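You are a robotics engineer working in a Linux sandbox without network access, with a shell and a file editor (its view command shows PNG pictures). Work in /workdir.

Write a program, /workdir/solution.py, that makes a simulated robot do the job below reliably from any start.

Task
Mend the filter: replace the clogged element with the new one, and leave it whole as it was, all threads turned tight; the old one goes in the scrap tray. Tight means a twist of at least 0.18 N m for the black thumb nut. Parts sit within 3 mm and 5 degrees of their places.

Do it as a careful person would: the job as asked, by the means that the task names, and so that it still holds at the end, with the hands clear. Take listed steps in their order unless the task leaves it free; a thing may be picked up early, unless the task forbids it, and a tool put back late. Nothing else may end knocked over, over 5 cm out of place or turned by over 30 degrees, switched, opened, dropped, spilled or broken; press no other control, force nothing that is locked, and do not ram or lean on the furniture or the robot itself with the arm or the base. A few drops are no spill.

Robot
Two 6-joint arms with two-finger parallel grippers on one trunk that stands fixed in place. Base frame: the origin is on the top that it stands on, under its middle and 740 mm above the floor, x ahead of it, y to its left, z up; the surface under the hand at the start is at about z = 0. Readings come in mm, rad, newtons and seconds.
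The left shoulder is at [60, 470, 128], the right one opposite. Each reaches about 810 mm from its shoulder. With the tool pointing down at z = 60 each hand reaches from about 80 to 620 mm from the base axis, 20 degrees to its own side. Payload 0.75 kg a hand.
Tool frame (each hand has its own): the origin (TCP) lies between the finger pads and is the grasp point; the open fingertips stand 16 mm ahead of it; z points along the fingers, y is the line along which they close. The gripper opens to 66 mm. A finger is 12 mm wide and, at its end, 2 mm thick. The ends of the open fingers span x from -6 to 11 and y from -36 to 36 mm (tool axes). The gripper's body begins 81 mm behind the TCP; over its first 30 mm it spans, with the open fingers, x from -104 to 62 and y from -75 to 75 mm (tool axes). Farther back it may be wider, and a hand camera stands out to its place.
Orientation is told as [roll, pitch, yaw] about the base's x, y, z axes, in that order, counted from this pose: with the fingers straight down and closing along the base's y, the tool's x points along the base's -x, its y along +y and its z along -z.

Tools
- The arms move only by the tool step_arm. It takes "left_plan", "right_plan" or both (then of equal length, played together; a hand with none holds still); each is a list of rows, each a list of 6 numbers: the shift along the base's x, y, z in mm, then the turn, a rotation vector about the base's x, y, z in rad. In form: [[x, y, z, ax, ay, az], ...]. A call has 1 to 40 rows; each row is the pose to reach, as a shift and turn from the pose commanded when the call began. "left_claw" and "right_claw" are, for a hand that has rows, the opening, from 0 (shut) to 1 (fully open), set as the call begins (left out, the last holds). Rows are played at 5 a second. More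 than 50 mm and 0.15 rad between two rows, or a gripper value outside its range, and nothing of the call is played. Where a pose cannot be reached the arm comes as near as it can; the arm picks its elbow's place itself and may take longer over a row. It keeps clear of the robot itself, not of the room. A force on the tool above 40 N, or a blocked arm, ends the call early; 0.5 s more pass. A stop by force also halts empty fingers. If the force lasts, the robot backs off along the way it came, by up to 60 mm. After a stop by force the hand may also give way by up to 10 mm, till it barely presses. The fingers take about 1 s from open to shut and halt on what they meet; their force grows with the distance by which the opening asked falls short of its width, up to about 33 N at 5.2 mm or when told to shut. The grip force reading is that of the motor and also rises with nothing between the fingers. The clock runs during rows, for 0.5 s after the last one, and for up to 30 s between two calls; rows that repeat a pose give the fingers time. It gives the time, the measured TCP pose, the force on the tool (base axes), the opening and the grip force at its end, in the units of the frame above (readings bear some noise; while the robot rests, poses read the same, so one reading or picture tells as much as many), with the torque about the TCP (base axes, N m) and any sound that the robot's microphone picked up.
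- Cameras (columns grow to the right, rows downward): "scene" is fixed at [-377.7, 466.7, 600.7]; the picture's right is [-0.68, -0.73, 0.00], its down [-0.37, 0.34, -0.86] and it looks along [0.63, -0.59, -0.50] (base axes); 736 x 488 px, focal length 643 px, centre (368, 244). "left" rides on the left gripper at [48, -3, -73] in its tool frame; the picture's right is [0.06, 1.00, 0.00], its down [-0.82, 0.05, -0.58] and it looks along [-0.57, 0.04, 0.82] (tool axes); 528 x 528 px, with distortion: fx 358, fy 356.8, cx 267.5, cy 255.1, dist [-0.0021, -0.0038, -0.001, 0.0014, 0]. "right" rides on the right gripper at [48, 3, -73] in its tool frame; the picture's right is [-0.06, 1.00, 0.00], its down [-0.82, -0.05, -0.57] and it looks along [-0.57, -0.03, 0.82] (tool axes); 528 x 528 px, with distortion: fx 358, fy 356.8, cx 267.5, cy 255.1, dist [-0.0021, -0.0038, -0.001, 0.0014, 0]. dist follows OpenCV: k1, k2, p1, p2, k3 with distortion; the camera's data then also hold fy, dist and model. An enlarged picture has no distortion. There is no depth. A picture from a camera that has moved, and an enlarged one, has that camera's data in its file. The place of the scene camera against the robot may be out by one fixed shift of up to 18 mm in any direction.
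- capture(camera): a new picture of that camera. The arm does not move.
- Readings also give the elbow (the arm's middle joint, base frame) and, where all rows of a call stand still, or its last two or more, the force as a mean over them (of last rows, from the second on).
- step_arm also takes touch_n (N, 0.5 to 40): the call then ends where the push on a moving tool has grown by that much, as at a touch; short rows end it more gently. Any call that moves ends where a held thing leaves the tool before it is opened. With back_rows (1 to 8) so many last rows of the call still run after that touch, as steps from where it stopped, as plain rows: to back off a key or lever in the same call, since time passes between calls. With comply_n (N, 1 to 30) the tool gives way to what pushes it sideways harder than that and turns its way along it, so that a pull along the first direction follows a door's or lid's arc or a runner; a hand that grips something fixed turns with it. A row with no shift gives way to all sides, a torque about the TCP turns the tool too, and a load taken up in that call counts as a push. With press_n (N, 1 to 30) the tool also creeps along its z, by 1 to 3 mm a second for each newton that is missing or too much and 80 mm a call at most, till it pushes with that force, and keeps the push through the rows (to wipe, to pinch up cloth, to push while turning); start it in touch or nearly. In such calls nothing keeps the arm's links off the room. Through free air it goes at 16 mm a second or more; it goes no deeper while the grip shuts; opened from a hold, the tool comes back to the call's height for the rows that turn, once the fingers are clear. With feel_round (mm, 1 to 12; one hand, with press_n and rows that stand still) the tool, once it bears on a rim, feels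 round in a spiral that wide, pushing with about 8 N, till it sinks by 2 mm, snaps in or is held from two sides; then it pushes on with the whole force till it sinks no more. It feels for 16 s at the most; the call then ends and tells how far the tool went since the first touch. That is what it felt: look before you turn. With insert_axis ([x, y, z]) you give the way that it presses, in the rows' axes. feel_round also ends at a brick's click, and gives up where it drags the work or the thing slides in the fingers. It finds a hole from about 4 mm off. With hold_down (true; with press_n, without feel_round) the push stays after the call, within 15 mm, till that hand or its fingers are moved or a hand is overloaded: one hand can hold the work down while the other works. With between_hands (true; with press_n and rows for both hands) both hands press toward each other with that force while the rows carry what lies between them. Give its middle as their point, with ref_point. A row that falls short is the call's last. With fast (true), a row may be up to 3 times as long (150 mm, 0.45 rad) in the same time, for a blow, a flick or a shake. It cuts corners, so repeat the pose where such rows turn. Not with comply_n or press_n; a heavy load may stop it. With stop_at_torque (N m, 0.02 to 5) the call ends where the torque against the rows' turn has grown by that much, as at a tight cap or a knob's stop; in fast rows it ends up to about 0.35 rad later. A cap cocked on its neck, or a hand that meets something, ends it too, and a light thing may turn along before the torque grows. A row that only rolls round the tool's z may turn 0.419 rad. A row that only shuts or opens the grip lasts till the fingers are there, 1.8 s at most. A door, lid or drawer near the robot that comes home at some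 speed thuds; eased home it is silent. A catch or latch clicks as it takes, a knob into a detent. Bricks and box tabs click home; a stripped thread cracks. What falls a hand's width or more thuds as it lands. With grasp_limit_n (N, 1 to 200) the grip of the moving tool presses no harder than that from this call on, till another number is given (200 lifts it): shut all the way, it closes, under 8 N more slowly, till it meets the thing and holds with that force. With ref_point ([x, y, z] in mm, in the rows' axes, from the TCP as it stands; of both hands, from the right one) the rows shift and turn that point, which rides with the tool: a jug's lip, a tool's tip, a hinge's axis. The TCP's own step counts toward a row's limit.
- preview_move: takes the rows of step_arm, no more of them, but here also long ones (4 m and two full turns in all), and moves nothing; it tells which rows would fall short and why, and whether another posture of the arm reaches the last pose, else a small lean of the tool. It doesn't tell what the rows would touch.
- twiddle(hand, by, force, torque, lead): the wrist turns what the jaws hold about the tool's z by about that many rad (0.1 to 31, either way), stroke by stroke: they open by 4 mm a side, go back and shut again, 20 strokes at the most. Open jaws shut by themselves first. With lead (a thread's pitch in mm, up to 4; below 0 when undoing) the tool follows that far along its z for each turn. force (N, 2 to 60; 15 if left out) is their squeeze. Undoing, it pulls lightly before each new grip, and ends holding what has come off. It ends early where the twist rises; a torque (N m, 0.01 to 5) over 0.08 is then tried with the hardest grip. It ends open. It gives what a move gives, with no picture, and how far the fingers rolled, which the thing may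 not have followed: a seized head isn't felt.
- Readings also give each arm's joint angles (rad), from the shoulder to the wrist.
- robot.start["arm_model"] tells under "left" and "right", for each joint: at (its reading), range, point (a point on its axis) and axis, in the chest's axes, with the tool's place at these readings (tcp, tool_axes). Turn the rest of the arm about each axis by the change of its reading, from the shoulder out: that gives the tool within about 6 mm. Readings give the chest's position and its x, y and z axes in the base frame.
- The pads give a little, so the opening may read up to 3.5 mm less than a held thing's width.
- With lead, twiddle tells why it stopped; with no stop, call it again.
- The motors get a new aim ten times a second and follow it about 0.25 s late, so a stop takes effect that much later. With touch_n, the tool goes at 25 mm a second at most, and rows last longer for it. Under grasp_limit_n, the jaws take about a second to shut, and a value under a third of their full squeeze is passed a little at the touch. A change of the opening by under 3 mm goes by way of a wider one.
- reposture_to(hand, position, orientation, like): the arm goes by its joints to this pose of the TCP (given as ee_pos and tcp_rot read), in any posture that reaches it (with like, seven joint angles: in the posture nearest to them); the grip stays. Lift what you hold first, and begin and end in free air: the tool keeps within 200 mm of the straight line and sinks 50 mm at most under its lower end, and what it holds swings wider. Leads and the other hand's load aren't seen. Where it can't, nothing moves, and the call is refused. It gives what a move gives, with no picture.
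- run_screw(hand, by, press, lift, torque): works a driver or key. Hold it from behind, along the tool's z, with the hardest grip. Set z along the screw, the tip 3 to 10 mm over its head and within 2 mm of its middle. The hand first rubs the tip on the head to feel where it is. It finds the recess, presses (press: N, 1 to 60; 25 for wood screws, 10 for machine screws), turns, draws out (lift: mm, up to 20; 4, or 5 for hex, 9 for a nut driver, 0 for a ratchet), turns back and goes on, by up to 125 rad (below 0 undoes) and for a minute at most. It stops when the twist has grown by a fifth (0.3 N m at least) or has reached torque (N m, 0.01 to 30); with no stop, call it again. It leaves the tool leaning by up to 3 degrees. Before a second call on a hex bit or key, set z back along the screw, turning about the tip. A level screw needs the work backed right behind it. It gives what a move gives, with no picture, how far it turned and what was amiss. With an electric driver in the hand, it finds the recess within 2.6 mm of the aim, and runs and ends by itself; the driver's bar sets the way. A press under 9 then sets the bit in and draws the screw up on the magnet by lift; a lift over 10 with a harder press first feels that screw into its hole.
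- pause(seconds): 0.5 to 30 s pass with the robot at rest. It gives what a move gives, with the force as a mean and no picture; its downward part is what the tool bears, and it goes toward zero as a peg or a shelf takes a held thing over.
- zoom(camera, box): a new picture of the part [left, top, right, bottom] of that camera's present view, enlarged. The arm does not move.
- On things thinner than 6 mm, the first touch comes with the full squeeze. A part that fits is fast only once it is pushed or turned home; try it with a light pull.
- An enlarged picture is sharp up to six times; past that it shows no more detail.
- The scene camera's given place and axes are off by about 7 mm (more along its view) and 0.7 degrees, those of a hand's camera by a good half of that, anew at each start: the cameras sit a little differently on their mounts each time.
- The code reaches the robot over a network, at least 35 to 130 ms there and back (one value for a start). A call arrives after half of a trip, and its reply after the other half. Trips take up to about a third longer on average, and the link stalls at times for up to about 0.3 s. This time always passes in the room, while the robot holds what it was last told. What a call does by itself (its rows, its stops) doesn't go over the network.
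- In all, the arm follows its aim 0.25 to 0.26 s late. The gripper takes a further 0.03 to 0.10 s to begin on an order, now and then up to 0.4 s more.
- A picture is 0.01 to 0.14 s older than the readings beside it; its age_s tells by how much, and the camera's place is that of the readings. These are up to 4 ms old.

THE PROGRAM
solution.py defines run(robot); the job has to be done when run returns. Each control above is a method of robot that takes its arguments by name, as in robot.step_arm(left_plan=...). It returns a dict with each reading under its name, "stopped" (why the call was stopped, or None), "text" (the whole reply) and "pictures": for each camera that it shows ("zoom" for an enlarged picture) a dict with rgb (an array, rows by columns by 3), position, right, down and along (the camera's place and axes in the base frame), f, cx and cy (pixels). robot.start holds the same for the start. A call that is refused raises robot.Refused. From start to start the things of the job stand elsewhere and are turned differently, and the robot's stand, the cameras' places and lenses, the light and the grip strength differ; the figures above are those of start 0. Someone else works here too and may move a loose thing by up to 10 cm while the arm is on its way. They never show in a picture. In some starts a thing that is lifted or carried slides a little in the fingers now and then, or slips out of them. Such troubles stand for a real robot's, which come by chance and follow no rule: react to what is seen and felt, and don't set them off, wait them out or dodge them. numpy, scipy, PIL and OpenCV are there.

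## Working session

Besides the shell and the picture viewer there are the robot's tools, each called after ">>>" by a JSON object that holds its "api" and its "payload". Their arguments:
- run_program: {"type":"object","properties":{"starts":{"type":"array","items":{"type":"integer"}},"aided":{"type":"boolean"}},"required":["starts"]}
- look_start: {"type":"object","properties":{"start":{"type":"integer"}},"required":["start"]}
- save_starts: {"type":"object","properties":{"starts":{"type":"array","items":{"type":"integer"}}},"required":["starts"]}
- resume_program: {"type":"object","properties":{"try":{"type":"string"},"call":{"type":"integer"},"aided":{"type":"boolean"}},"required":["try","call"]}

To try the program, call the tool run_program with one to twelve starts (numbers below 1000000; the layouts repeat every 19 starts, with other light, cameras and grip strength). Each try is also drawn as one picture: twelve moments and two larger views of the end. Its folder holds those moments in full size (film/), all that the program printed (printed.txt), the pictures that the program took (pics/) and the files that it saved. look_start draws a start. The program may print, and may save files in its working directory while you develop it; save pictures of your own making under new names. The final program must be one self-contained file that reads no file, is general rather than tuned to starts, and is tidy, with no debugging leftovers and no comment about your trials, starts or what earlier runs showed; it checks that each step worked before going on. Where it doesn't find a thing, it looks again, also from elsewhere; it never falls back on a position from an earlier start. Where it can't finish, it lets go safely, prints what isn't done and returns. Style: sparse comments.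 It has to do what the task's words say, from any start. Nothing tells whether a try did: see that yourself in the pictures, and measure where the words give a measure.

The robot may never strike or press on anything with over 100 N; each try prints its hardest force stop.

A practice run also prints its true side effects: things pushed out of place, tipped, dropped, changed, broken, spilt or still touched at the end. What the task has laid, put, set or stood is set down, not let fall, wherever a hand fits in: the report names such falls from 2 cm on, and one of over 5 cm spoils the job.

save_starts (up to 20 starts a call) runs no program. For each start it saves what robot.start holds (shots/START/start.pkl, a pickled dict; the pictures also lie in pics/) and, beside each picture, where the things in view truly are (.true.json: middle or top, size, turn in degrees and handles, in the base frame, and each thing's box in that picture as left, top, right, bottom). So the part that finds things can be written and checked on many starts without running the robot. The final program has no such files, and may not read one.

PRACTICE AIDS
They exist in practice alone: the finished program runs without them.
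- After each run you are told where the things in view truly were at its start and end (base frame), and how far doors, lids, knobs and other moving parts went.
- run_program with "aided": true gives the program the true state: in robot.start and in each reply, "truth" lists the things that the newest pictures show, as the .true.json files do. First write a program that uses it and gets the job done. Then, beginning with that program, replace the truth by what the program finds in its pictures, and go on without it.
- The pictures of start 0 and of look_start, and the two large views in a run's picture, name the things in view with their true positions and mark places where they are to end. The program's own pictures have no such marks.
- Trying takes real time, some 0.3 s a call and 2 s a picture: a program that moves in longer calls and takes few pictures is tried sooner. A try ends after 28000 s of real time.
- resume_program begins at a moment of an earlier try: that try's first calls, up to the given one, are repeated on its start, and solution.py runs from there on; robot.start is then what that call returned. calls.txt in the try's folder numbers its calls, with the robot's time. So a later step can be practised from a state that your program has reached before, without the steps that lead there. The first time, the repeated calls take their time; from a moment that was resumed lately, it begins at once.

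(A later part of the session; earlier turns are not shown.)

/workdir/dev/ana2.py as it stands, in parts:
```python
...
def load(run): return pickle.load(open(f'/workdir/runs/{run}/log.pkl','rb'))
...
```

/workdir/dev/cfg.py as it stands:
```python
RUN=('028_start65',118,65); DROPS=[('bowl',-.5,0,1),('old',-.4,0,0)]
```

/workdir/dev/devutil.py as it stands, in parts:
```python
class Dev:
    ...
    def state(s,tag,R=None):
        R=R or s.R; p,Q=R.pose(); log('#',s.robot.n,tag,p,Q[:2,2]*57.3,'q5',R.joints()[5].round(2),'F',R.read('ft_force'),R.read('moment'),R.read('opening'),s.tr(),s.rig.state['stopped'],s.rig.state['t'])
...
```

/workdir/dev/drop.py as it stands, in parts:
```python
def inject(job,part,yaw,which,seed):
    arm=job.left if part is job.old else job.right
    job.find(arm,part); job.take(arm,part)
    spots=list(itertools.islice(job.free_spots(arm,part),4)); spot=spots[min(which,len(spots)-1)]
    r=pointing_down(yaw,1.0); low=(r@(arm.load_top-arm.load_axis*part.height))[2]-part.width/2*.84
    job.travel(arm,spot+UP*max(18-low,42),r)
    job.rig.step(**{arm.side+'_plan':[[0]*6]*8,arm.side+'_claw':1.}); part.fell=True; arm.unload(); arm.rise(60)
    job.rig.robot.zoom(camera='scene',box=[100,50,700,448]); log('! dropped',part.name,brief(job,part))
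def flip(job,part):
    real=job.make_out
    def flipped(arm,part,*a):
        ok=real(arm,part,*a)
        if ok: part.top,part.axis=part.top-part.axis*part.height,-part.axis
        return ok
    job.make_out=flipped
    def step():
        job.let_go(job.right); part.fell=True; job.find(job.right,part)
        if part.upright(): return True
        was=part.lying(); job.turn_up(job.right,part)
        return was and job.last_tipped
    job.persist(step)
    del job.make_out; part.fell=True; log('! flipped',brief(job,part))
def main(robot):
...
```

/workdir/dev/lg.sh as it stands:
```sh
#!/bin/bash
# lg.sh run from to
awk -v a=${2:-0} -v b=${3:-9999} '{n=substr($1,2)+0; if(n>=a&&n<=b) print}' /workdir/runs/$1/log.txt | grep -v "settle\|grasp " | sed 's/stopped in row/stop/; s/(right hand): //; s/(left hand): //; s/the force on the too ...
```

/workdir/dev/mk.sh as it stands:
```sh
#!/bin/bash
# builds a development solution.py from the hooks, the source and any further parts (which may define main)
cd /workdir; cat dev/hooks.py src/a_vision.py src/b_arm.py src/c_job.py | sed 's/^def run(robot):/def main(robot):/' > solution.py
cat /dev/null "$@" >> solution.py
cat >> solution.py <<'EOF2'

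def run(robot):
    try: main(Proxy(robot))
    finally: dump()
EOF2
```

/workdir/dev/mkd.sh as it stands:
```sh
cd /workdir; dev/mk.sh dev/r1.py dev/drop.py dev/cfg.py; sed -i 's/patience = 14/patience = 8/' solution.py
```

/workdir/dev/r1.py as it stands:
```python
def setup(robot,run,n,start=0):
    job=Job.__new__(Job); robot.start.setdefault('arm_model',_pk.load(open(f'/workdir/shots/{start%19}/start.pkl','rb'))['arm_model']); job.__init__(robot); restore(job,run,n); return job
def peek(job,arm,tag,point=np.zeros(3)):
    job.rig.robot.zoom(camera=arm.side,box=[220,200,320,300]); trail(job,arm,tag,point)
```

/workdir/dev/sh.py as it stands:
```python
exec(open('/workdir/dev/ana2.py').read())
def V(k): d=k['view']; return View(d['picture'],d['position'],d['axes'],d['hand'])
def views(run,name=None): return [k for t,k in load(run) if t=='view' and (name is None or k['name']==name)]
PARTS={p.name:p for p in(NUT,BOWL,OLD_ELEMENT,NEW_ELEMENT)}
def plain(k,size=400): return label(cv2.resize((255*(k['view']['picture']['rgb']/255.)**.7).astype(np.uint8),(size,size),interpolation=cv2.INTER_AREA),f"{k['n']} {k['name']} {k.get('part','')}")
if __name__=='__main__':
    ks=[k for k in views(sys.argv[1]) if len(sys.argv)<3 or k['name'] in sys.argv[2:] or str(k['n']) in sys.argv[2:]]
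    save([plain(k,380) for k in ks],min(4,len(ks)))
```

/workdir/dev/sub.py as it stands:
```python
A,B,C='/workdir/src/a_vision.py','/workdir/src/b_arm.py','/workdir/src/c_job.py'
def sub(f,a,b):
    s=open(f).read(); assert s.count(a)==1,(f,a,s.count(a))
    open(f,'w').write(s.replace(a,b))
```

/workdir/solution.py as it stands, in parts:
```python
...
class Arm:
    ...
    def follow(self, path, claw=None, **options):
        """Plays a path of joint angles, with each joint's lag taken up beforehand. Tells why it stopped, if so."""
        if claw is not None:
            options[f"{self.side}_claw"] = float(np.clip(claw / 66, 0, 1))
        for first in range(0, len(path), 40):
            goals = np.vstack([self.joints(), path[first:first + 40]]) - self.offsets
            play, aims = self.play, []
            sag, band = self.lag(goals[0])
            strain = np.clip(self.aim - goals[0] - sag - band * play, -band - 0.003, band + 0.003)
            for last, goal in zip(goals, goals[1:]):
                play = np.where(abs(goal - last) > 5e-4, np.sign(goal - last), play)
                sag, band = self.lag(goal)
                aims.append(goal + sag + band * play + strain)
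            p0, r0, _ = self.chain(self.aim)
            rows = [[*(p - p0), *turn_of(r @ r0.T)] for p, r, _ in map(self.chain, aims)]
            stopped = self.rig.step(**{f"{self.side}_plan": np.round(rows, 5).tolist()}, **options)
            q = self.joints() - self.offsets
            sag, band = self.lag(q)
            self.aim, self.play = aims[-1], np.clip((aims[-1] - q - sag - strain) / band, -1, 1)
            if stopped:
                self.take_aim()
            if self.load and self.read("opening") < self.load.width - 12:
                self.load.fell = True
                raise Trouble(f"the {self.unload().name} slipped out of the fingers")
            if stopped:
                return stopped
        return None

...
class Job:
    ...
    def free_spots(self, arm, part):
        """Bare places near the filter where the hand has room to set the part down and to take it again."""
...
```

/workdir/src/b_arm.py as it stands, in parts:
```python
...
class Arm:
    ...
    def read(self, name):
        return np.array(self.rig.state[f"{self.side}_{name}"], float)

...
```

```bash
cd /workdir; dev/lg.sh 039_start65 176 301; python3 dev/sh.py 039_start65 fallen
```

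```text
[179] lumps [215.0 -25.0 28.5] 0.50 [215.0 20.0 28.5] 0.51 [310.0 -100.0 28.5] 0.55 [420.0 -120.0 28.5] 0.32
[182] ! make out bowl [306.6 -98.6 41.2] [-0.0 0.0 -10.0] 0.80 0.47 T[ 303 -115 36] tilt 180 yaw 31.0
[182] rotation [-59.6 -34.4] 0.00
[185] pinpoint bowl [313.1 -99.9 4.9] 0.88 T[ 303 -115 36] tilt 180 yaw 31.0
[189] spot [335.0 -210.0 0.0] 60.00 0.00
[189] spot [315.0 -105.0 0.0] 60.00 0.00
[189] spot [365.0 -240.0 0.0] 81.00 0.00
[189] spot [385.0 -275.0 0.0] 109.00 0.00
[189] rotation [0.2 55.8] 0.00
[194] >> step_arm {'touch_n': 8} -> stop 8 touch
[196] >> step_arm {'touch_n': 8} -> stop 6 touch
[197] down [2.2 3.4 10.0] T[ 375 -290 29] tilt 90 yaw 92.0
[203] lumps [385.0 -275.0 28.5] 0.59 [430.0 -145.0 28.5] 0.36 [545.0 -125.0 28.5] 0.46 [615.0 -20.0 28.5] 0.43 [700.0 65.0 28.5] 0.41
[206] ! make out bowl [384.6 -275.0 38.8] [10.0 0.4 0.0] 0.82 0.44 T[ 374 -287 29] tilt 90 yaw 92.0
[206] rotation [2.2 -34.4] 0.00
[209] pinpoint bowl [419.2 -279.0 29.1] 0.87 T[ 374 -287 29] tilt 90 yaw 92.0
[214] spot [335.0 -210.0 0.0] 60.00 0.00
[214] rotation [75.7 55.6] 0.00
[220] >> step_arm {'touch_n': 8} -> stop 3 touch
[222] >> step_arm {'touch_n': 8} -> stop 5 touch
[223] down [1.3 -0.0 6.8] T[ 316 -225 37] tilt 3 yaw 161.0
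[229] lumps [240.0 -160.0 28.5] 0.44 [330.0 -210.0 28.5] 0.60 [425.0 -125.0 28.5] 0.37 [455.0 -300.0 28.5] 0.30 [545.0 -130.0 28.5] 0.31 [700.0 265.0 28.5] 0.40
[232] ! make out bowl [323.7 -210.4 44.5] [0.0 -0.0 10.0] 0.71 0.54 T[ 316 -226 36] tilt 0 yaw 161.0
[232] ! result True bowl T[ 316 -226 36] tilt 0 yaw 161.0 t 451.50
[233] rotation [-74.6 -0.0] 0.00
[235] mark clogged element [2.3 -0.2 0.8] 0.86
[235] filter 3 [-3.5 -12.3 -0.3] [-0.2 1.9 -2.3] 0.00
[235] rotation [-74.6 -0.0] 0.00
[237] mark clogged element [-1.7 0.4 0.3] 0.82
[237] filter 4 [0.5 -0.6 2.2] [-0.2 0.0 0.0] 0.11
[240] tray [278.3 221.7 28.0] 0.96 False 274.00 211.00 4.00
[242] tray [270.0 225.0 28.0] 0.97 0.97 274.00 211.00 4.00
[242] rotation [-74.6 -0.0] 0.00
[244] filter 3 [0.0 -0.1 0.2] [-0.1 0.0 -0.1] 0.10
[245] pinpoint clogged element [-0.2 -0.0 107.2] 0.83 T[205 -10 79] tilt 0 yaw -90.0
[245] rotation [-74.6 -0.0] 0.00
[248] pinpoint clogged element [0.0 -0.6 107.9] 0.83 T[205 -10 79] tilt 0 yaw -90.0
[252] pinpoint clogged element [-0.3 0.2 108.0] 0.87 T[205 -10 79] tilt 0 yaw -90.0
[257] spot [130.0 125.0 0.0] 54.00 0.00
[257] spot [325.0 65.0 0.0] 50.00 0.00
[257] spot [110.0 90.0 0.0] 33.00 6.00
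[257] spot [120.0 165.0 0.0] 43.00 0.00
[264] ! dropped clogged element T[137 86 20] tilt 90 yaw -110.0
[268] lumps [0.0 -30.0 19.5] 0.42 [15.0 50.0 19.5] 0.39 [95.0 -10.0 19.5] 0.31 [130.0 105.0 19.5] 0.54 [175.0 50.0 19.5] 0.34 [180.0 -20.0 19.5] 0.37 [220.0 50.0 19.5] 0.
[271] ! make out clogged element [138.5 103.4 15.3] [-9.4 3.4 0.1] 0.59 0.11 T[137 86 20] tilt 90 yaw -110.0
[271] rotation [-19.8 22.9] 0.00
[274] pinpoint clogged element [113.3 115.2 16.6] 0.81 T[137 86 20] tilt 90 yaw -110.0
[282] rotation [-44.5 22.9] 36.00
[287] tray [269.2 229.2 28.0] 0.35 0.35 274.00 211.00 4.00
[289] >> step_arm {'touch_n': 8} -> stop 14 touch
[290] down [2.6 -1.6 -5.0] T[282 208 24] tilt 91 yaw -135.0
[296] lumps [200.0 50.0 19.5] 0.57 [275.0 220.0 19.5] 0.58 [285.0 90.0 19.5] 0.41 [385.0 305.0 19.5] 0.32 [400.0 250.0 19.5] 0.35 [700.0 -420.0 19.5] 0.34 [700.0 295.0 19
[299] ! make out clogged element [275.6 223.6 17.4] [-7.1 7.0 0.2] 0.69 0.20 T[283 208 24] tilt 90 yaw -135.0
[300] tray [272.5 225.0 28.0] 0.74 0.74 279.00 211.00 4.00
[301] ! result True clogged element T[283 208 24] tilt 90 yaw -135.0 t 603.80
```

View /workdir/pics/m.png

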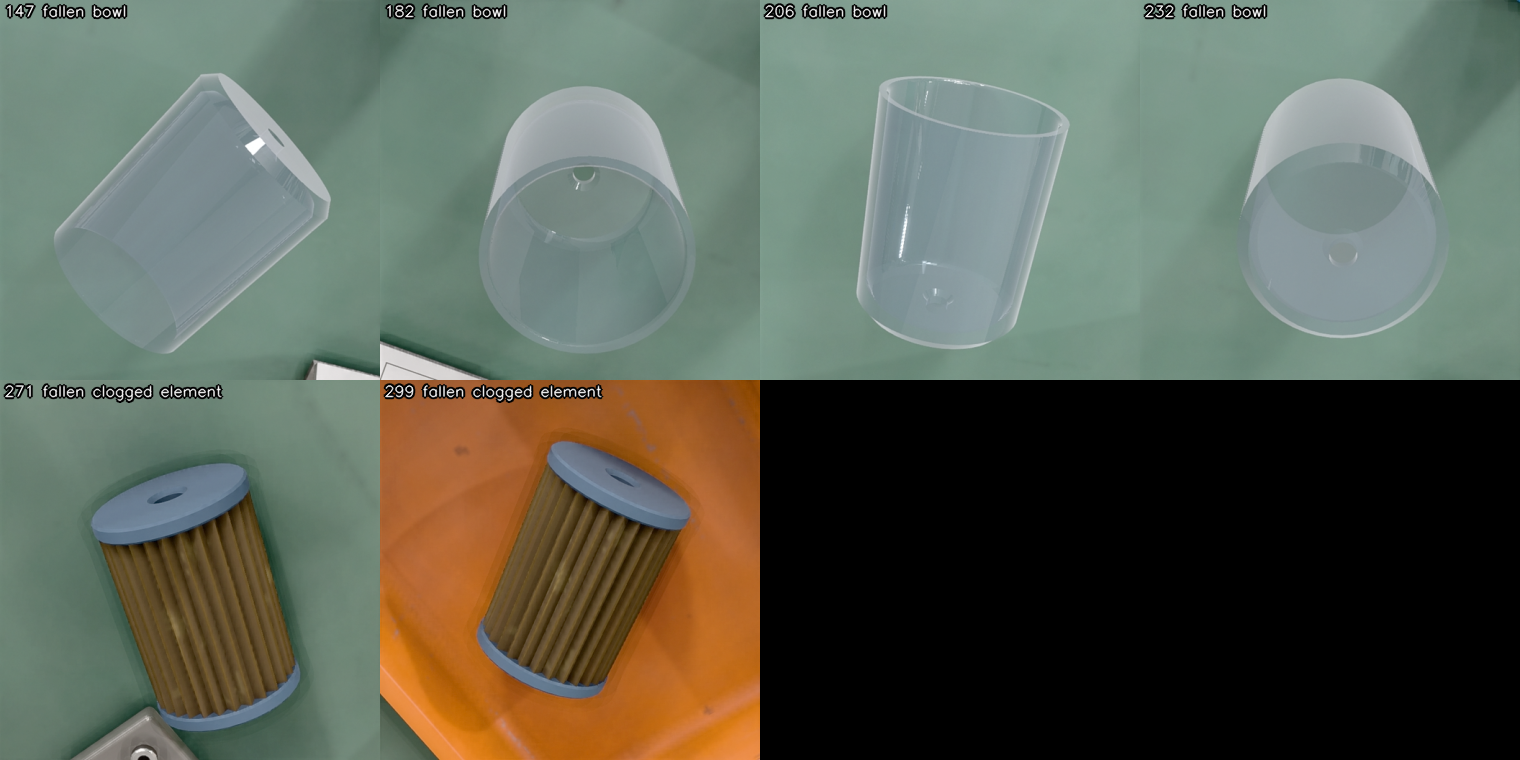

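```bash
cd /workdir; echo "RUN=('028_start65',118,65); DROPS=[('nut',-.5,0,0),('nut',.4,1,0),('nut',0,2,1)]" > dev/cfg.py; dev/mkd.sh; python3 -m py_compile solution.py
```

```text
(no output)
```

>>> {"api": "resume_program", "payload": {"try": "028_start65", "call": 118, "aided": true}}

```text
start 65: the program crashed; ended at 243 s after 18 calls; force stops 0; side effects: none; picture: runs/040_start65/film.png
truly, at the start (base frame, mm): element middle [230.0, -185.0, 28.0], turned -32.0 degrees; clear filter bowl middle [205.0, -10.0, 80.0], turned -90.0 degrees; black thumb nut middle [205.0, -10.0, 126.0], turned -90.0 degrees; clogged element middle [205.0, -10.0, 79.0], turned -90.0 degrees; scrap tray top [274.0, 211.0, 4.0], turned -77.0 degrees; scrap tray middle [274.0, 211.0, 18.0], turned -77.0 degrees; filter leaflet middle [493.0, 46.0, 133.0], turned -90.0 degrees
truly, at the end (base frame, mm): element middle [230.0, -185.0, 28.0], turned -32.0 degrees; clear filter bowl middle [324.0, -227.0, 36.0], turned -90.0 degrees; black thumb nut middle [190.0, -149.0, 10.0], turned -85.0 degrees; clogged element middle [205.0, -10.0, 79.0], turned -90.0 degrees; scrap tray top [274.0, 211.0, 4.0], turned -77.0 degrees; scrap tray middle [274.0, 211.0, 18.0], turned -77.0 degrees; filter leaflet middle [493.0, 46.0, 133.0], turned -90.0 degrees
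Traceback (most recent call last):
  File "solution.py", line 1561, in run
    try: main(Proxy(robot))
         ~~~~^^^^^^^^^^^^^^
  File "solution.py", line 1553, in main
    try: inject(job,part,yaw,which,start+i)
         ~~~~~~^^^^^^^^^^^^^^^^^^^^^^^^^^^^
  File "solution.py", line 1527, in inject
    job.rig.step(**{arm.side+'_plan':[[0]*6]*8,arm.side+'_claw':1.}); part.fell=True; arm.unload(); arm.rise(60)
                                                                                                    ~~~~~~~~^^^^
  File "solution.py", line 629, in rise
    return self.go(p + UP * height, r, **options)
           ~~~~~~~^^^^^^^^^^^^^^^^^^^^^^^^^^^^^^^
  File "solution.py", line 625, in go
    return self.follow(path[1:], **options)
           ~~~~~~~~~~~^^^^^^^^^^^^^^^^^^^^^
  File "solution.py", line 598, in follow
    stopped = self.rig.step(**{f"{self.side}_plan": np.round(rows, 5).tolist()}, **options)
  File "solution.py", line 466, in step
    self.state = self.robot.step_arm(**arguments)
                 ~~~~~~~~~~~~~~~~~~~^^^^^^^^^^^^^
  File "solution.py", line 27, in f
    res=getattr(s._r,name)(**k); s.n+=1
Refused: row 1 steps farther than a row can; nothing moved
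```

```bash
cd /workdir; dev/lg.sh 040_start65 118 301; python3 - <<'E'
import pickle,numpy as np
exec(open('dev/ana2.py').read())
for t,k in load('040_start65'):
    if 'res' in k and k['n']>=131:
        r=k['res']; print(k['n'],t,r.get('t'),r.get('right_ee_pos'),r.get('right_tcp_rot'),r.get('right_joint angles'),r.get('right_opening'),r.get('right_ft_force'), str(r.get('stopped'))[:200], (k['args'].get('right_plan') or [0])[-1])
E
```

```text
[120] spy thumb nut [108.3 -98.3 20.7] 0.85 0.74 0.00 T[ 111 -119 10] tilt 0 yaw -141.0
[120] rotation [-14.6 -0.0] 0.00
[123] pinpoint thumb nut [109.9 -96.6 22.3] 0.81 T[ 111 -119 10] tilt 0 yaw -141.0
[125] pinpoint thumb nut [109.7 -96.3 21.4] 0.88 T[ 111 -119 10] tilt 0 yaw -141.0
[131] spot [110.0 -95.0 0.0] 60.00 6.00
[131] spot [145.0 -125.0 0.0] 62.00 0.00
[131] spot [295.0 -105.0 0.0] 60.00 11.00
[131] spot [110.0 -145.0 0.0] 76.00 0.00
[131] spot [335.0 -110.0 0.0] 60.00 4.00
[134] >> step_arm {} -> None right hand out of reach, approached as far as the arm can: row 1 (row 1: the arm would meet the robot's body; short by 9.0 mm and 0.017 rad)
[135] >> step_arm {'right_claw': 1.0} -> None heard: thud
131 step_arm 232.8 [110.0, -112.0, 44.8] [0.035, -0.039, -0.202] [1.454, 0.166, 0.0, 2.009, -0.049, 0.937, 1.684] 28.4 [-0.7, 0.8, -5.6] None [0.91846, 3.73007, 27.7678, 0.01336, -0.0038, -0.0032]
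132 step_arm 235.1 [112.3, -109.6, 158.3] [0.037, -0.042, -0.216] [1.45, 0.021, 0.0, 1.782, -0.045, 1.307, 1.677] 28.4 [0.4, 0.9, -4.9] None [1.45049, -0.94474, 115.06688, 0.00347, -0.00715, -0.01682]
133 step_arm 238.9 [112.2, -99.8, 166.4] [0.031, -1.0, -0.448] [1.799, 0.391, 0.0, 1.55, -0.778, 1.847, 2.271] 28.1 [2.0, -6.9, -0.7] None [1.06215, 9.45577, 0.40982, -0.33306, -0.91525, -0.24184]
134 step_arm 239.7 [112.2, -99.8, 166.4] [0.031, -1.0, -0.448] [1.799, 0.391, 0.0, 1.55, -0.778, 1.847, 2.271] 28.1 [2.9, -7.2, -1.1] None [-0.59187, -1.96554, -125.48385, -0.01478, 0.01748, 0.0073]
135 step_arm 242.4 [112.1, -99.6, 166.5] [0.036, -1.0, -0.454] [1.799, 0.391, 0.0, 1.548, -0.778, 1.848, 2.272] 66.0 [1.4, -4.7, -0.1] None [0, 0, 0, 0, 0, 0]
```

View /workdir/runs/040_start65/film.png

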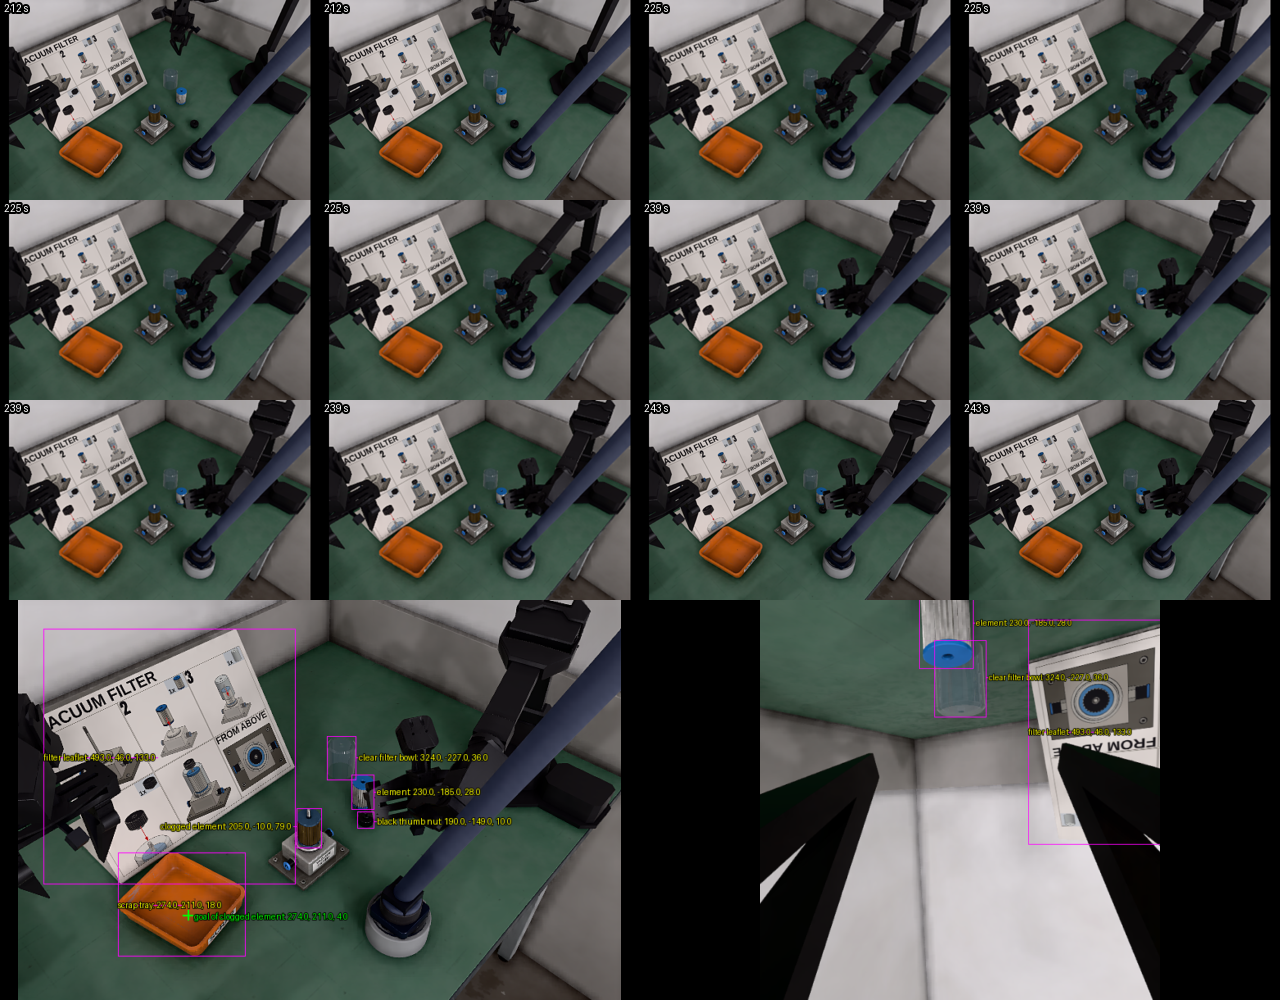

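```bash
cd /workdir; grep -l "out of reach" runs/0[23]*/log.txt | tr '\n' ' '; echo; grep -h "out of reach" runs/02[5-9]*/log.txt runs/03*/log.txt | cut -c1-260 | head -20; cat runs/02[6-8]*/log.txt runs/037*/log.txt | grep '>>' | sed 's/^\[[0-9]*\] //; s/[0-9.-]\+/N/g' | cut -c1-150 | sort | uniq -c | sort -rn | head -20
```

```text
runs/027_start68/log.txt runs/036_start64/log.txt 
[34] >> step_arm {} -> None right hand out of reach, approached as far as the arm can: row 14 (row 14: joint 6 at its end (1 is at the shoulder); short by 3.0 mm and 0.349 rad)
[37] >> step_arm {'right_claw': 1.0} -> None right hand out of reach, approached as far as the arm can: row 1 (row 1: joint 6 at its end (1 is at the shoulder); short by 1.0 mm and 0.227 rad)
[188] >> step_arm {} -> None right hand out of reach, approached as far as the arm can: row 5 (row 5: the arm can't take that pose from this posture; short by 5.0 mm and 0.052 rad)
[193] >> step_arm {} -> None right hand out of reach, approached as far as the arm can: row 7 (row 7: joint 4 at its end (1 is at the shoulder); short by 5.0 mm and 0.035 rad)
[198] >> step_arm {} -> None right hand out of reach, approached as far as the arm can: row 20 (row 20: joint 6 at its end (1 is at the shoulder); short by 3.0 mm and 0.035 rad)
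[199] >> step_arm {} -> None right hand out of reach, approached as far as the arm can: row 3 (row 3: joint 6 at its end (1 is at the shoulder); short by 4.0 mm and 0.035 rad)
    307 >> step_arm {} N> None 
    148 >> step_arm {'touch_n': N} N> stopped in row N (right hand): the force on the tool changed by as much as was asked; the comm 
    124 >> step_arm {'right_claw': N} N> None 
     90 >> step_arm {'touch_n': N} N> stopped in row N (right hand): the force on the tool changed by as much as was asked; the comma 
     42 >> step_arm {'stop_at_torque': N} N> stopped in row N (right hand): the torque grew by the amount asked; the commanded pose is now  
     40 >> step_arm {'touch_n': N} N> stopped in row N (left hand): the force on the tool changed by as much as was asked; the comma 
     21 >> step_arm {'stop_at_torque': N} N> None 
     21 >> reposture_to {'hand': 'right', 'position': [N, N, N], 'orientation': [N, N, N], 'like': [N, N, N, N, N, N, N]} N> None 
     16 >> step_arm {'touch_n': N} N> None 
     12 >> step_arm {'left_claw': N} N> None 
      9 >> step_arm {'press_n': N, 'feel_round': N, 'insert_axis': [N, N, N]} N> stopped in row N (right hand): it sank and bears again, or is held from two s
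      8 >> step_arm {'touch_n': N} N> stopped in row N (left hand): the force on the tool changed by as much as was asked; the comman 
      5 >> step_arm {'press_n': N, 'feel_round': N, 'insert_axis': [N, N, N]} N> None the right tool went since the first touch: [N, N, N]
      4 >> step_arm {} N> stopped in row N (right hand): the held thing left the tool; the commanded pose is now the meas 
      3 >> step_arm {} N> stopped in row N (right hand): the force on the tool passed its limit at N N (the readings are 
      2 >> step_arm {'stop_at_torque': N} N> stopped in row N (right hand): the torque grew by the amount asked; the commanded pose is now t 
      2 >> reposture_to {'hand': 'left', 'position': [N, N, N], 'orientation': [N, N, N], 'like': [N, N, N, N, N, N, N]} N> None 
      1 >> step_arm {} N> stopped in row N (right hand): the held thing left the tool; the commanded pose is now the meas heard: thud
      1 >> step_arm {} N> stopped in row N (right hand): the arm was blocked; the commanded pose is now the measured one 
      1 >> step_arm {} N> None right hand out of reach, approached as far as the arm can: row N (row N: joint N at its end (N is at the shoulder); short by N 
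```

```bash
cd /workdir; python3 - <<'E'
exec(open('/workdir/dev/sub.py').read())
sub(B,'''        self.state = self.robot.step_arm(**arguments)
        return self.state["stopped"]
''','''        """Tells whether the move ended early."""
        self.state = self.robot.step_arm(**arguments)
        return bool(self.state["stopped"]) or "out of reach" in self.state["text"]
''')
sub(B,'''with each joint's lag taken up beforehand. Tells why it stopped, if so."""''','''with each joint's lag taken up beforehand. Tells whether it was stopped."""''')
sub(B,'''            if stopped:
                return stopped
        return None
''','''            if stopped:
                return True
        return False
''')
sub('/workdir/dev/drop.py',"spots=list(itertools.islice(job.free_spots(arm,part),4))","spots=list(itertools.islice((s for s in job.free_spots(arm,part) if s[0]>180),4))")
E
dev/mkd.sh; python3 -m py_compile solution.py
```

```text
(no output)
```

>>> {"api": "resume_program", "payload": {"try": "028_start65", "call": 118, "aided": true}}

```text
start 65: the program ran to its end; ended at 467 s after 136 calls; force stops 0; side effects: none; picture: runs/041_start65/film.png
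truly, at the start (base frame, mm): element middle [230.0, -185.0, 28.0], turned -32.0 degrees; clear filter bowl middle [205.0, -10.0, 80.0], turned -90.0 degrees; black thumb nut middle [205.0, -10.0, 126.0], turned -90.0 degrees; clogged element middle [205.0, -10.0, 79.0], turned -90.0 degrees; scrap tray top [274.0, 211.0, 4.0], turned -77.0 degrees; scrap tray middle [274.0, 211.0, 18.0], turned -77.0 degrees; filter leaflet middle [493.0, 46.0, 133.0], turned -90.0 degrees
truly, at the end (base frame, mm): element middle [230.0, -185.0, 28.0], turned -32.0 degrees; clear filter bowl middle [324.0, -227.0, 36.0], turned -90.0 degrees; black thumb nut middle [419.0, -348.0, 10.0], turned 90.0 degrees; clogged element middle [205.0, -10.0, 79.0], turned -90.0 degrees; scrap tray top [274.0, 211.0, 4.0], turned -77.0 degrees; scrap tray middle [274.0, 211.0, 18.0], turned -77.0 degrees; filter leaflet middle [493.0, 46.0, 133.0], turned -90.0 degrees
[137] ! dropped thumb nut T[ 366 -145   10] tilt 0 yaw -113.0
[143] !  make out thumb nut   T[ 366 -145   10] tilt 0 yaw -113.0
[146] !  make out thumb nut [371.9 -130.1 14.7] [0.1 0.0 10.0] 0.58 0.38 T[ 366 -145   10] tilt 0 yaw -113.0
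[146] ! result True thumb nut T[ 366 -145   10] tilt 0 yaw -113.0 t 262.10
[169] ! dropped thumb nut T[343 -80  10] tilt 0 yaw 90.0
[176] !  make out thumb nut [346.4 -66.1 13.0] [0.1 0.0 10.0] 0.59 0.46 T[343 -80  10] tilt 0 yaw 90.0
[176] ! result True thumb nut T[343 -80  10] tilt 0 yaw 90.0 t 332.70
[194] ! dropped thumb nut T[ 419 -348   10] tilt 0 yaw 90.0
[201] !  make out thumb nut [493.6 -171.0 18.4] [0.0 0.1 -10.0] 0.01  T[ 419 -348   10] tilt 0 yaw 90.0
[204] !  make out thumb nut [430.5 -339.0 19.3] [0.1 -0.1 10.0] 0.60 0.44 T[ 419 -348   10] tilt 0 yaw 90.0
[207] ! trouble the thumb nut no longer lies as it did
Looking again: the thumb nut no longer lies as it did.
[215] !  make out thumb nut [430.4 -338.3 19.6] [0.1 -0.1 10.0] 0.62 0.46 T[ 419 -348   10] tilt 0 yaw 90.0
[218] ! trouble the thumb nut no longer lies as it did
Looking again: the thumb nut no longer lies as it did.
[226] !  make out thumb nut [430.5 -338.5 19.2] [0.1 -0.1 10.0] 0.61 0.47 T[ 419 -348   10] tilt 0 yaw 90.0
[229] ! trouble the thumb nut no longer lies as it did
Looking again: the thumb nut no longer lies as it did.
[237] !  make out thumb nut [431.0 -338.2 18.7] [0.1 -0.1 10.0] 0.62 0.46 T[ 419 -348   10] tilt 0 yaw 90.0
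[245] ! trouble the grip missed the thumb nut
Looking again: the grip missed the thumb nut.
[247] ! flipped T[ 419 -348   10] tilt 0 yaw 90.0
[254] !  make out thumb nut [430.7 -338.7 19.0] [0.1 -0.1 10.0] 0.63 0.45 T[ 419 -348   10] tilt 0 yaw 90.0
[254] ! result True thumb nut T[ 419 -348   10] tilt 0 yaw 90.0 t 466.50
```

```bash
cd /workdir; python3 - <<'E'
exec(open('/workdir/dev/sub.py').read())
D='/workdir/dev/drop.py'
sub(D,"    job.make_out=flipped\n","""    job.make_out=flipped; pin=job.pinpoint
    def pinned(arm,part,*a):
        part.top,part.axis=part.top-part.axis*part.height,-part.axis
        ok=pin(arm,part,*a); part.top,part.axis=part.top-part.axis*part.height,-part.axis
        return ok
    job.pinpoint=pinned
""")
sub(D,"del job.make_out;","del job.make_out, job.pinpoint;")
sub(D,"        try: inject(job,part,yaw,which,start+i)\n","        try: which is None or inject(job,part,yaw,which,start+i)\n")
E
echo "RUN=('028_start65',118,65); DROPS=[('nut',0,None,1)]" > dev/cfg.py;dev/mkd.sh; python3 -m py_compile solution.py
```

```text
(no output)
```

>>> {"api": "resume_program", "payload": {"try": "028_start65", "call": 118, "aided": true}}

```text
start 65: the program ran to its end; ended at 846 s after 283 calls; force stops 0; side effects: vf nut is still touched; picture: runs/042_start65/film.png
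truly, at the start (base frame, mm): element middle [230.0, -185.0, 28.0], turned -32.0 degrees; clear filter bowl middle [205.0, -10.0, 80.0], turned -90.0 degrees; black thumb nut middle [205.0, -10.0, 126.0], turned -90.0 degrees; clogged element middle [205.0, -10.0, 79.0], turned -90.0 degrees; scrap tray top [274.0, 211.0, 4.0], turned -77.0 degrees; scrap tray middle [274.0, 211.0, 18.0], turned -77.0 degrees; filter leaflet middle [493.0, 46.0, 133.0], turned -90.0 degrees
truly, at the end (base frame, mm): element middle [230.0, -185.0, 28.0], turned -32.0 degrees; clear filter bowl middle [324.0, -227.0, 36.0], turned -90.0 degrees; black thumb nut middle [120.0, -99.0, 10.0], turned -90.0 degrees; clogged element middle [205.0, -10.0, 79.0], turned -90.0 degrees; scrap tray top [274.0, 211.0, 4.0], turned -77.0 degrees; scrap tray middle [274.0, 211.0, 18.0], turned -77.0 degrees; filter leaflet middle [493.0, 46.0, 133.0], turned -90.0 degrees
345.5 -248.6 20.1] [4.2 -9.0 -0.4] 0.03 0.02 T[ 122 -102   10] tilt 180 yaw -95.0
[298] !  make out thumb nut [243.1 -178.0 -5.7] [7.2 -6.9 -0.1] 0.21 0.12 T[ 122 -102   10] tilt 180 yaw -95.0
[301] !  make out thumb nut [222.4 61.0 -1.0] [9.8 1.3 -1.3] 0.23 0.19 T[ 122 -102   10] tilt 180 yaw -95.0
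[304] !  make out thumb nut [218.9 -27.7 -5.6] [-10.0 -0.1 -0.8] 0.32 0.23 T[ 122 -102   10] tilt 180 yaw -95.0
[307] !  make out thumb nut [217.6 60.4 -0.9] [10.0 1.0 -0.2] 0.19 0.15 T[ 122 -102   10] tilt 180 yaw -95.0
[313] !  make out thumb nut   T[ 122 -102   10] tilt 180 yaw -95.0
[316] !  make out thumb nut   T[ 122 -102   10] tilt 180 yaw -95.0
[319] !  make out thumb nut   T[ 122 -102   10] tilt 180 yaw -95.0
[324] !  make out thumb nut   T[ 122 -102   10] tilt 180 yaw -95.0
[327] !  make out thumb nut   T[ 122 -102   10] tilt 180 yaw -95.0
[330] !  make out thumb nut [229.6 33.8 7.5] [5.2 8.6 0.4] 0.15 0.08 T[ 122 -102   10] tilt 180 yaw -95.0
[333] !  make out thumb nut [241.5 -161.2 15.9] [-6.9 -7.2 0.6] 0.09 0.07 T[ 122 -102   10] tilt 180 yaw -95.0
[336] !  make out thumb nut [173.6 -28.5 17.3] [0.6 -10.0 0.1] 0.21 0.12 T[ 122 -102   10] tilt 180 yaw -95.0
[341] !  make out thumb nut   T[ 122 -102   10] tilt 180 yaw -95.0
[344] !  make out thumb nut [236.6 -156.6 19.9] [9.5 3.1 -0.2] 0.04 0.04 T[ 122 -102   10] tilt 180 yaw -95.0
[347] !  make out thumb nut [334.8 -172.0 8.5] [8.3 5.5 -0.0] 0.01  T[ 122 -102   10] tilt 180 yaw -95.0
[352] !  make out thumb nut   T[ 122 -102   10] tilt 180 yaw -95.0
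[355] !  make out thumb nut   T[ 122 -102   10] tilt 180 yaw -95.0
[358] !  make out thumb nut [425.4 -37.9 12.7] [8.4 5.4 -0.2] 0.06 0.04 T[ 122 -102   10] tilt 180 yaw -95.0
[361] !  make out thumb nut [208.9 -144.3 21.3] [2.3 9.7 -0.2] 0.06 0.05 T[ 122 -102   10] tilt 180 yaw -95.0
[364] !  make out thumb nut   T[ 122 -102   10] tilt 180 yaw -95.0
[367] !  make out thumb nut [117.8 -83.5 19.8] [0.1 -0.1 -10.0] 0.56 0.44 T[ 122 -102   10] tilt 180 yaw -95.0
[374] ! trouble the grip missed the thumb nut
Looking again: the grip missed the thumb nut.
[384] !  make out thumb nut   T[ 122 -101   10] tilt 180 yaw -89.0
[387] !  make out thumb nut   T[ 122 -101   10] tilt 180 yaw -89.0
[390] !  make out thumb nut [116.7 -82.6 20.8] [0.2 -0.1 -10.0] 0.67 0.46 T[ 122 -101   10] tilt 180 yaw -89.0
[399] ! trouble the grip missed the thumb nut
Looking again: the grip missed the thumb nut.
[401] ! result False thumb nut T[120 -99  10] tilt 180 yaw -90.0 t 846.40
```

```bash
cd /workdir; dev/lg.sh 042_start65 118 296 | cut -c1-260; echo ...; dev/lg.sh 042_start65 366 402; grep grasp runs/042_start65/log.txt
```

```text
[120] lumps [-60.0 -10.0 14.5] 0.34 [-35.0 -50.0 14.5] 0.40 [-10.0 80.0 14.5] 0.40 [40.0 25.0 14.5] 0.31 [85.0 50.0 14.5] 0.57 [110.0 -100.0 14.5] 0.61 [165.0 -40.0 14.5]
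[123] ! make out thumb nut [106.7 -99.6 18.9] [0.0 0.2 10.0] 0.53 0.43 T[ 111 -119 10] tilt 0 yaw -141.0
[123] rotation [-119.6 -34.4] 0.00
[127] pinpoint thumb nut [109.6 -95.2 31.3] 0.76 T[ 111 -119 10] tilt 0 yaw -141.0
[133] spot [110.0 -95.0 0.0] 60.00 6.00
[133] spot [145.0 -125.0 0.0] 62.00 0.00
[133] spot [295.0 -105.0 0.0] 60.00 11.00
[133] spot [110.0 -145.0 0.0] 76.00 0.00
[133] spot [335.0 -110.0 0.0] 60.00 4.00
[133] spot [325.0 -70.0 0.0] 62.00 0.00
[133] spot [135.0 -180.0 0.0] 60.00 0.00
[133] spot [395.0 -295.0 0.0] 60.00 19.00
[133] spot [415.0 -330.0 0.0] 100.00 0.00
[133] rotation [60.7 55.5] 0.00
[135] >> step_arm {} -> None right hand out of reach, approached as far as the arm can: row 15 (row 15: joint 6 at its end (1 is at the shoulder); short by 12.0 mm and 0.
[136] ! trouble the right arm was stopped on its way
[138] spot [110.0 -95.0 0.0] 60.00 6.00
[138] rotation [45.7 55.5] 0.00
[144] >> step_arm {'touch_n': 8} -> stop 6 touch
[146] >> step_arm {'touch_n': 8} -> stop 4 touch
[147] down [-2.3 1.6 13.1] T[ 117 -117 15] tilt 88 yaw -40.0
[153] lumps [-60.0 -10.0 14.5] 0.34 [-35.0 -40.0 14.5] 0.32 [-5.0 85.0 14.5] 0.41 [25.0 -15.0 14.5] 0.31 [90.0 55.0 14.5] 0.58 [115.0 -95.0 14.5] 0.59 [165.0 -40.0 14.5] 
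[156] ! make out thumb nut [111.2 -99.6 28.0] [-6.7 -7.4 0.7] 0.66 0.40 T[ 117 -118 15] tilt 90 yaw -44.0
[156] rotation [-132.4 -0.0] 0.00
[160] pinpoint thumb nut [108.8 -103.2 24.1] 0.77 T[ 117 -118 15] tilt 90 yaw -44.0
[164] spot [110.0 -95.0 0.0] 60.00 6.00
[164] spot [145.0 -125.0 0.0] 62.00 0.00
[164] spot [295.0 -105.0 0.0] 60.00 11.00
[164] spot [110.0 -145.0 0.0] 76.00 0.00
[164] rotation [0.4 0.0] 0.00
[170] >> step_arm {'touch_n': 8} -> stop 6 touch
[172] >> step_arm {'touch_n': 8} -> stop 3 touch
[173] down [0.5 -0.1 10.8] T[ 110 -169 15] tilt 89 yaw 91.0
[179] lumps [-55.0 -55.0 14.5] 0.44 [-30.0 -95.0 14.5] 0.50 [-30.0 -15.0 14.5] 0.32 [0.0 40.0 14.5] 0.42 [15.0 -155.0 14.5] 0.49 [30.0 0.0 14.5] 0.38 [95.0 10.0 14.5] 0.5
[182] ! make out thumb nut [108.5 -146.9 20.7] [10.0 0.6 -0.2] 0.83 0.43 T[ 110 -169 15] tilt 90 yaw 90.0
[182] rotation [-176.7 -34.4] 0.00
[186] pinpoint thumb nut [109.8 -147.8 23.2] 0.81 T[ 110 -169 15] tilt 90 yaw 90.0
[190] spot [110.0 -95.0 0.0] 60.00 6.00
[190] rotation [45.3 55.7] 0.00
[196] >> step_arm {'touch_n': 8} -> stop 6 touch
[198] >> step_arm {'touch_n': 8} -> stop 4 touch
[199] down [1.4 1.0 9.2] T[ 120 -118 10] tilt 179 yaw -104.0
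[201] ! flipped T[ 120 -118 10] tilt 180 yaw -104.0
[205] lumps [-50.0 -15.0 14.5] 0.34 [-40.0 -35.0 14.5] 0.34 [0.0 80.0 14.5] 0.40 [95.0 55.0 14.5] 0.58 [115.0 -100.0 14.5] 0.60 [165.0 -40.0 14.5] 0.37 [165.0 60.0 14.5] 
[208] ! make out thumb nut [115.3 -99.3 22.9] [0.2 -0.2 -10.0] 0.63 0.48 T[ 120 -118 10] tilt 180 yaw -104.0
[208] rotation [-119.6 -34.4] 0.00
[212] pinpoint thumb nut [119.5 -95.4 14.5] 0.76 T[ 120 -118 10] tilt 180 yaw -104.0
[216] ! trouble the grip missed the thumb nut
[223] lumps [-45.0 -10.0 14.5] 0.34 [10.0 85.0 14.5] 0.40 [25.0 -15.0 14.5] 0.30 [105.0 55.0 14.5] 0.59 [120.0 -90.0 14.5] 0.61 [165.0 -40.0 14.5] 0.37 [165.0 60.0 14.5] 
[226] ! make out thumb nut [118.5 -90.2 22.0] [0.2 -0.3 -10.0] 0.63 0.42 T[ 123 -108 10] tilt 180 yaw -95.0
[226] rotation [-119.6 -34.4] 0.00
[230] pinpoint thumb nut [122.8 -86.1 14.2] 0.78 T[ 123 -108 10] tilt 180 yaw -95.0
[236] ! trouble the grip missed the thumb nut
[243] lumps [-45.0 0.0 14.5] 0.34 [10.0 95.0 14.5] 0.40 [105.0 60.0 14.5] 0.57 [125.0 -85.0 14.5] 0.54 [165.0 -40.0 14.5] 0.37 [165.0 60.0 14.5] 0.37 [175.0 160.0 14.5] 0
[246] ! make out thumb nut T[ 122 -102 10] tilt 180 yaw -95.0
[249] ! make out thumb nut [119.4 -82.7 17.6] [-0.0 -0.2 -10.0] 0.45 0.44 T[ 122 -102 10] tilt 180 yaw -95.0
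[252] ! make out thumb nut [278.1 -153.5 21.2] [9.4 -3.5 -0.3] 0.02 T[ 122 -102 10] tilt 180 yaw -95.0
[255] ! make out thumb nut [232.8 -177.4 17.2] [6.5 7.6 -0.3] 0.17 0.14 T[ 122 -102 10] tilt 180 yaw -95.0
[258] ! make out thumb nut [416.4 -102.5 5.1] [-9.2 3.8 0.2] 0.08 0.05 T[ 122 -102 10] tilt 180 yaw -95.0
[261] ! make out thumb nut [180.7 -39.3 8.1] [10.0 -0.2 0.3] 0.18 0.16 T[ 122 -102 10] tilt 180 yaw -95.0
[264] ! make out thumb nut [166.0 43.1 10.1] [-1.1 -9.9 0.0] 0.14 0.13 T[ 122 -102 10] tilt 180 yaw -95.0
[267] ! make out thumb nut [220.7 -30.0 2.2] [9.8 2.1 0.1] 0.21 0.17 T[ 122 -102 10] tilt 180 yaw -95.0
[269] lumps [120.0 -85.0 14.5] 0.54 [165.0 50.0 14.5] 0.37 [170.0 -45.0 14.5] 0.37 [200.0 190.0 14.5] 0.32 [215.0 -165.0 14.5] 0.47 [235.0 -50.0 14.5] 0.35 [270.0 20.0 14
[272] ! make out thumb nut [255.1 -184.8 12.4] [8.2 -5.7 -0.8] 0.08 0.08 T[ 122 -102 10] tilt 180 yaw -95.0
[275] ! make out thumb nut T[ 122 -102 10] tilt 180 yaw -95.0
[278] ! make out thumb nut T[ 122 -102 10] tilt 180 yaw -95.0
[281] ! make out thumb nut T[ 122 -102 10] tilt 180 yaw -95.0
[284] ! make out thumb nut [420.0 -124.8 25.9] [-1.6 9.8 0.9] 0.19 0.08 T[ 122 -102 10] tilt 180 yaw -95.0
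[287] ! make out thumb nut [259.9 7.2 4.5] [9.6 2.9 -0.6] 0.05 0.03 T[ 122 -102 10] tilt 180 yaw -95.0
[289] lumps [200.0 -45.0 14.5] 0.38 [205.0 50.0 14.5] 0.40 [230.0 -160.0 14.5] 0.42 [235.0 -45.0 14.5] 0.37 [235.0 45.0 14.5] 0.37 [240.0 -205.0 14.5] 0.41 [325.0 -195.0 
[292] ! make out thumb nut T[ 122 -102 10] tilt 180 yaw -95.0
[295] ! make out thumb nut [345.5 -248.6 20.1] [4.2 -9.0 -0.4] 0.03 0.02 T[ 122 -102 10] tilt 180 yaw -95.0
...
[367] ! make out thumb nut [117.8 -83.5 19.8] [0.1 -0.1 -10.0] 0.56 0.44 T[ 122 -102 10] tilt 180 yaw -95.0
[367] rotation [-119.6 -34.4] 0.00
[371] pinpoint thumb nut [122.2 -79.8 13.1] 0.76 T[ 122 -102 10] tilt 180 yaw -95.0
[374] ! trouble the grip missed the thumb nut
[381] lumps [-45.0 5.0 14.5] 0.34 [10.0 100.0 14.5] 0.41 [105.0 70.0 14.5] 0.58 [115.0 -80.0 14.5] 0.54 [150.0 115.0 14.5] 0.30 [165.0 -40.0 14.5] 0.37 [165.0 60.0 14.5] 
[384] ! make out thumb nut T[ 122 -101 10] tilt 180 yaw -89.0
[387] ! make out thumb nut T[ 122 -101 10] tilt 180 yaw -89.0
[390] ! make out thumb nut [116.7 -82.6 20.8] [0.2 -0.1 -10.0] 0.67 0.46 T[ 122 -101 10] tilt 180 yaw -89.0
[390] rotation [-119.6 -34.4] 0.00
[394] pinpoint thumb nut [121.4 -78.4 13.2] 0.72 T[ 122 -101 10] tilt 180 yaw -89.0
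[399] ! trouble the grip missed the thumb nut
[401] ! result False thumb nut T[120 -99 10] tilt 180 yaw -90.0 t 846.40
[132] grasp thumb nut 27.9
[163] grasp thumb nut 27.8
[189] grasp thumb nut 28.2
[216] grasp thumb nut 0.3
[236] grasp thumb nut 0.0
[374] grasp thumb nut 12.4
[399] grasp thumb nut 12.5
```

```bash
cd /workdir; cat dev/t62.py; cat dev/ana2.py | head -40; python3 dev/sh.py 042_start65 123 127 156 160 182 186 208 212 226 230 249 390
```

```text
import sys; args=sys.argv[1:]; sys.argv=sys.argv[:1]
exec(open('/workdir/dev/sh.py').read().split("if __name__")[0])
ims=[]
for a in args:
    run,ns=a.split(':')
    for k in views(run,'fallen'):
        if not ns or str(k['n']) in ns.split(','):
            v,part=V(k),PARTS[k['part']]; t0=time.time(); f=locate_fallen(v,part,k['middle'],k['slack'])
            o=[x for x in f if x[1]@f[0][1]<.7][:1]
            print(run[:3],k["n"],part.name,round(time.time()-t0),[(np.round(t-a*part.height/2).astype(int).tolist(),np.round(a,2).tolist(),round(float(s),2)) for t,a,s in f[:1]+o])
            if f: ims.append(showfit(v,part if f[0][1][2]>.9 else replace(part,edges=part.inverted_edges if f[0][1][2]<-.9 else part.lying_edges),*f[0][:2],330,f"{k['n']} {f[0][2]:.2f}"))
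save(ims,min(len(ims),4))
import pickle,sys,time,numpy as np
from PIL import Image
np.set_printoptions(suppress=True,linewidth=200,precision=2)
def log(*a): print(*a)
def keep(*a,**k): pass
exec(open('/workdir/src/a_vision.py').read())
def load(run): return pickle.load(open(f'/workdir/runs/{run}/log.pkl','rb'))
def named(run): return {k['name']:k for t,k in load(run) if t=='view' and 'name' in k}
def oldview(k):
    d=k['view']; return View(d['picture'],d['position']+UP*2,d['axes'],(k['pose'][0]+UP*2,k['pose'][1],float(k['opening'])))
def circle(c,r,n=60):
    return c+r*heading(np.linspace(0,2*np.pi,n,endpoint=False))
def overlay(v,ptsets,box=None,size=520,gamma=.7,dot=16):
    if box is None:
        P=v.project(np.vstack(ptsets)); m=(P.min(0)+P.max(0))/2; h=(P.max(0)-P.min(0)).max()/2+12
    else: m,h=np.array(box[:2]),box[2]
    s=size/(2*h); M=np.array([[s,0,-s*(m[0]-h-.5)-.5],[0,s,-s*(m[1]-h-.5)-.5]])
    im=cv2.warpAffine((255*(v.picture['rgb']/255.)**gamma).astype(np.uint8),M,(size,size),flags=cv2.INTER_CUBIC)
    for k,p in enumerate(ptsets):
        for u in np.clip((v.project(p)-m+h)*s-.5,-9999,9999): cv2.circle(im,(int(u[0]*16),int(u[1]*16)),dot,[(255,0,0),(255,255,0),(0,255,255),(255,0,255),(0,255,0)][k%5],-1,cv2.LINE_AA,4)
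    return im
def label(im,t): cv2.putText(im,t,(4,16),0,.5,(0,0,0),3,cv2.LINE_AA); cv2.putText(im,t,(4,16),0,.5,(255,255,255),1,cv2.LINE_AA); return im
def save(ims,cols,out='/workdir/pics/m.png'):
    ims=list(ims)
    while len(ims)%cols: ims.append(ims[0]*0)
    Image.fromarray(np.vstack([np.hstack(ims[i:i+cols]) for i in range(0,len(ims),cols)])).save(out)
def showfit(v,part,top,axis,size=520,text=''):
    P,Nn,G,w=trace(v,part.edges,top,axis,1.5)
    M=np.vstack([outline(v.position,top,axis,*e[:4],18)[0] for e in part.edges])
    return label(overlay(v,[M,P+Nn*G[:,None]],size=size,dot=14),text)
```

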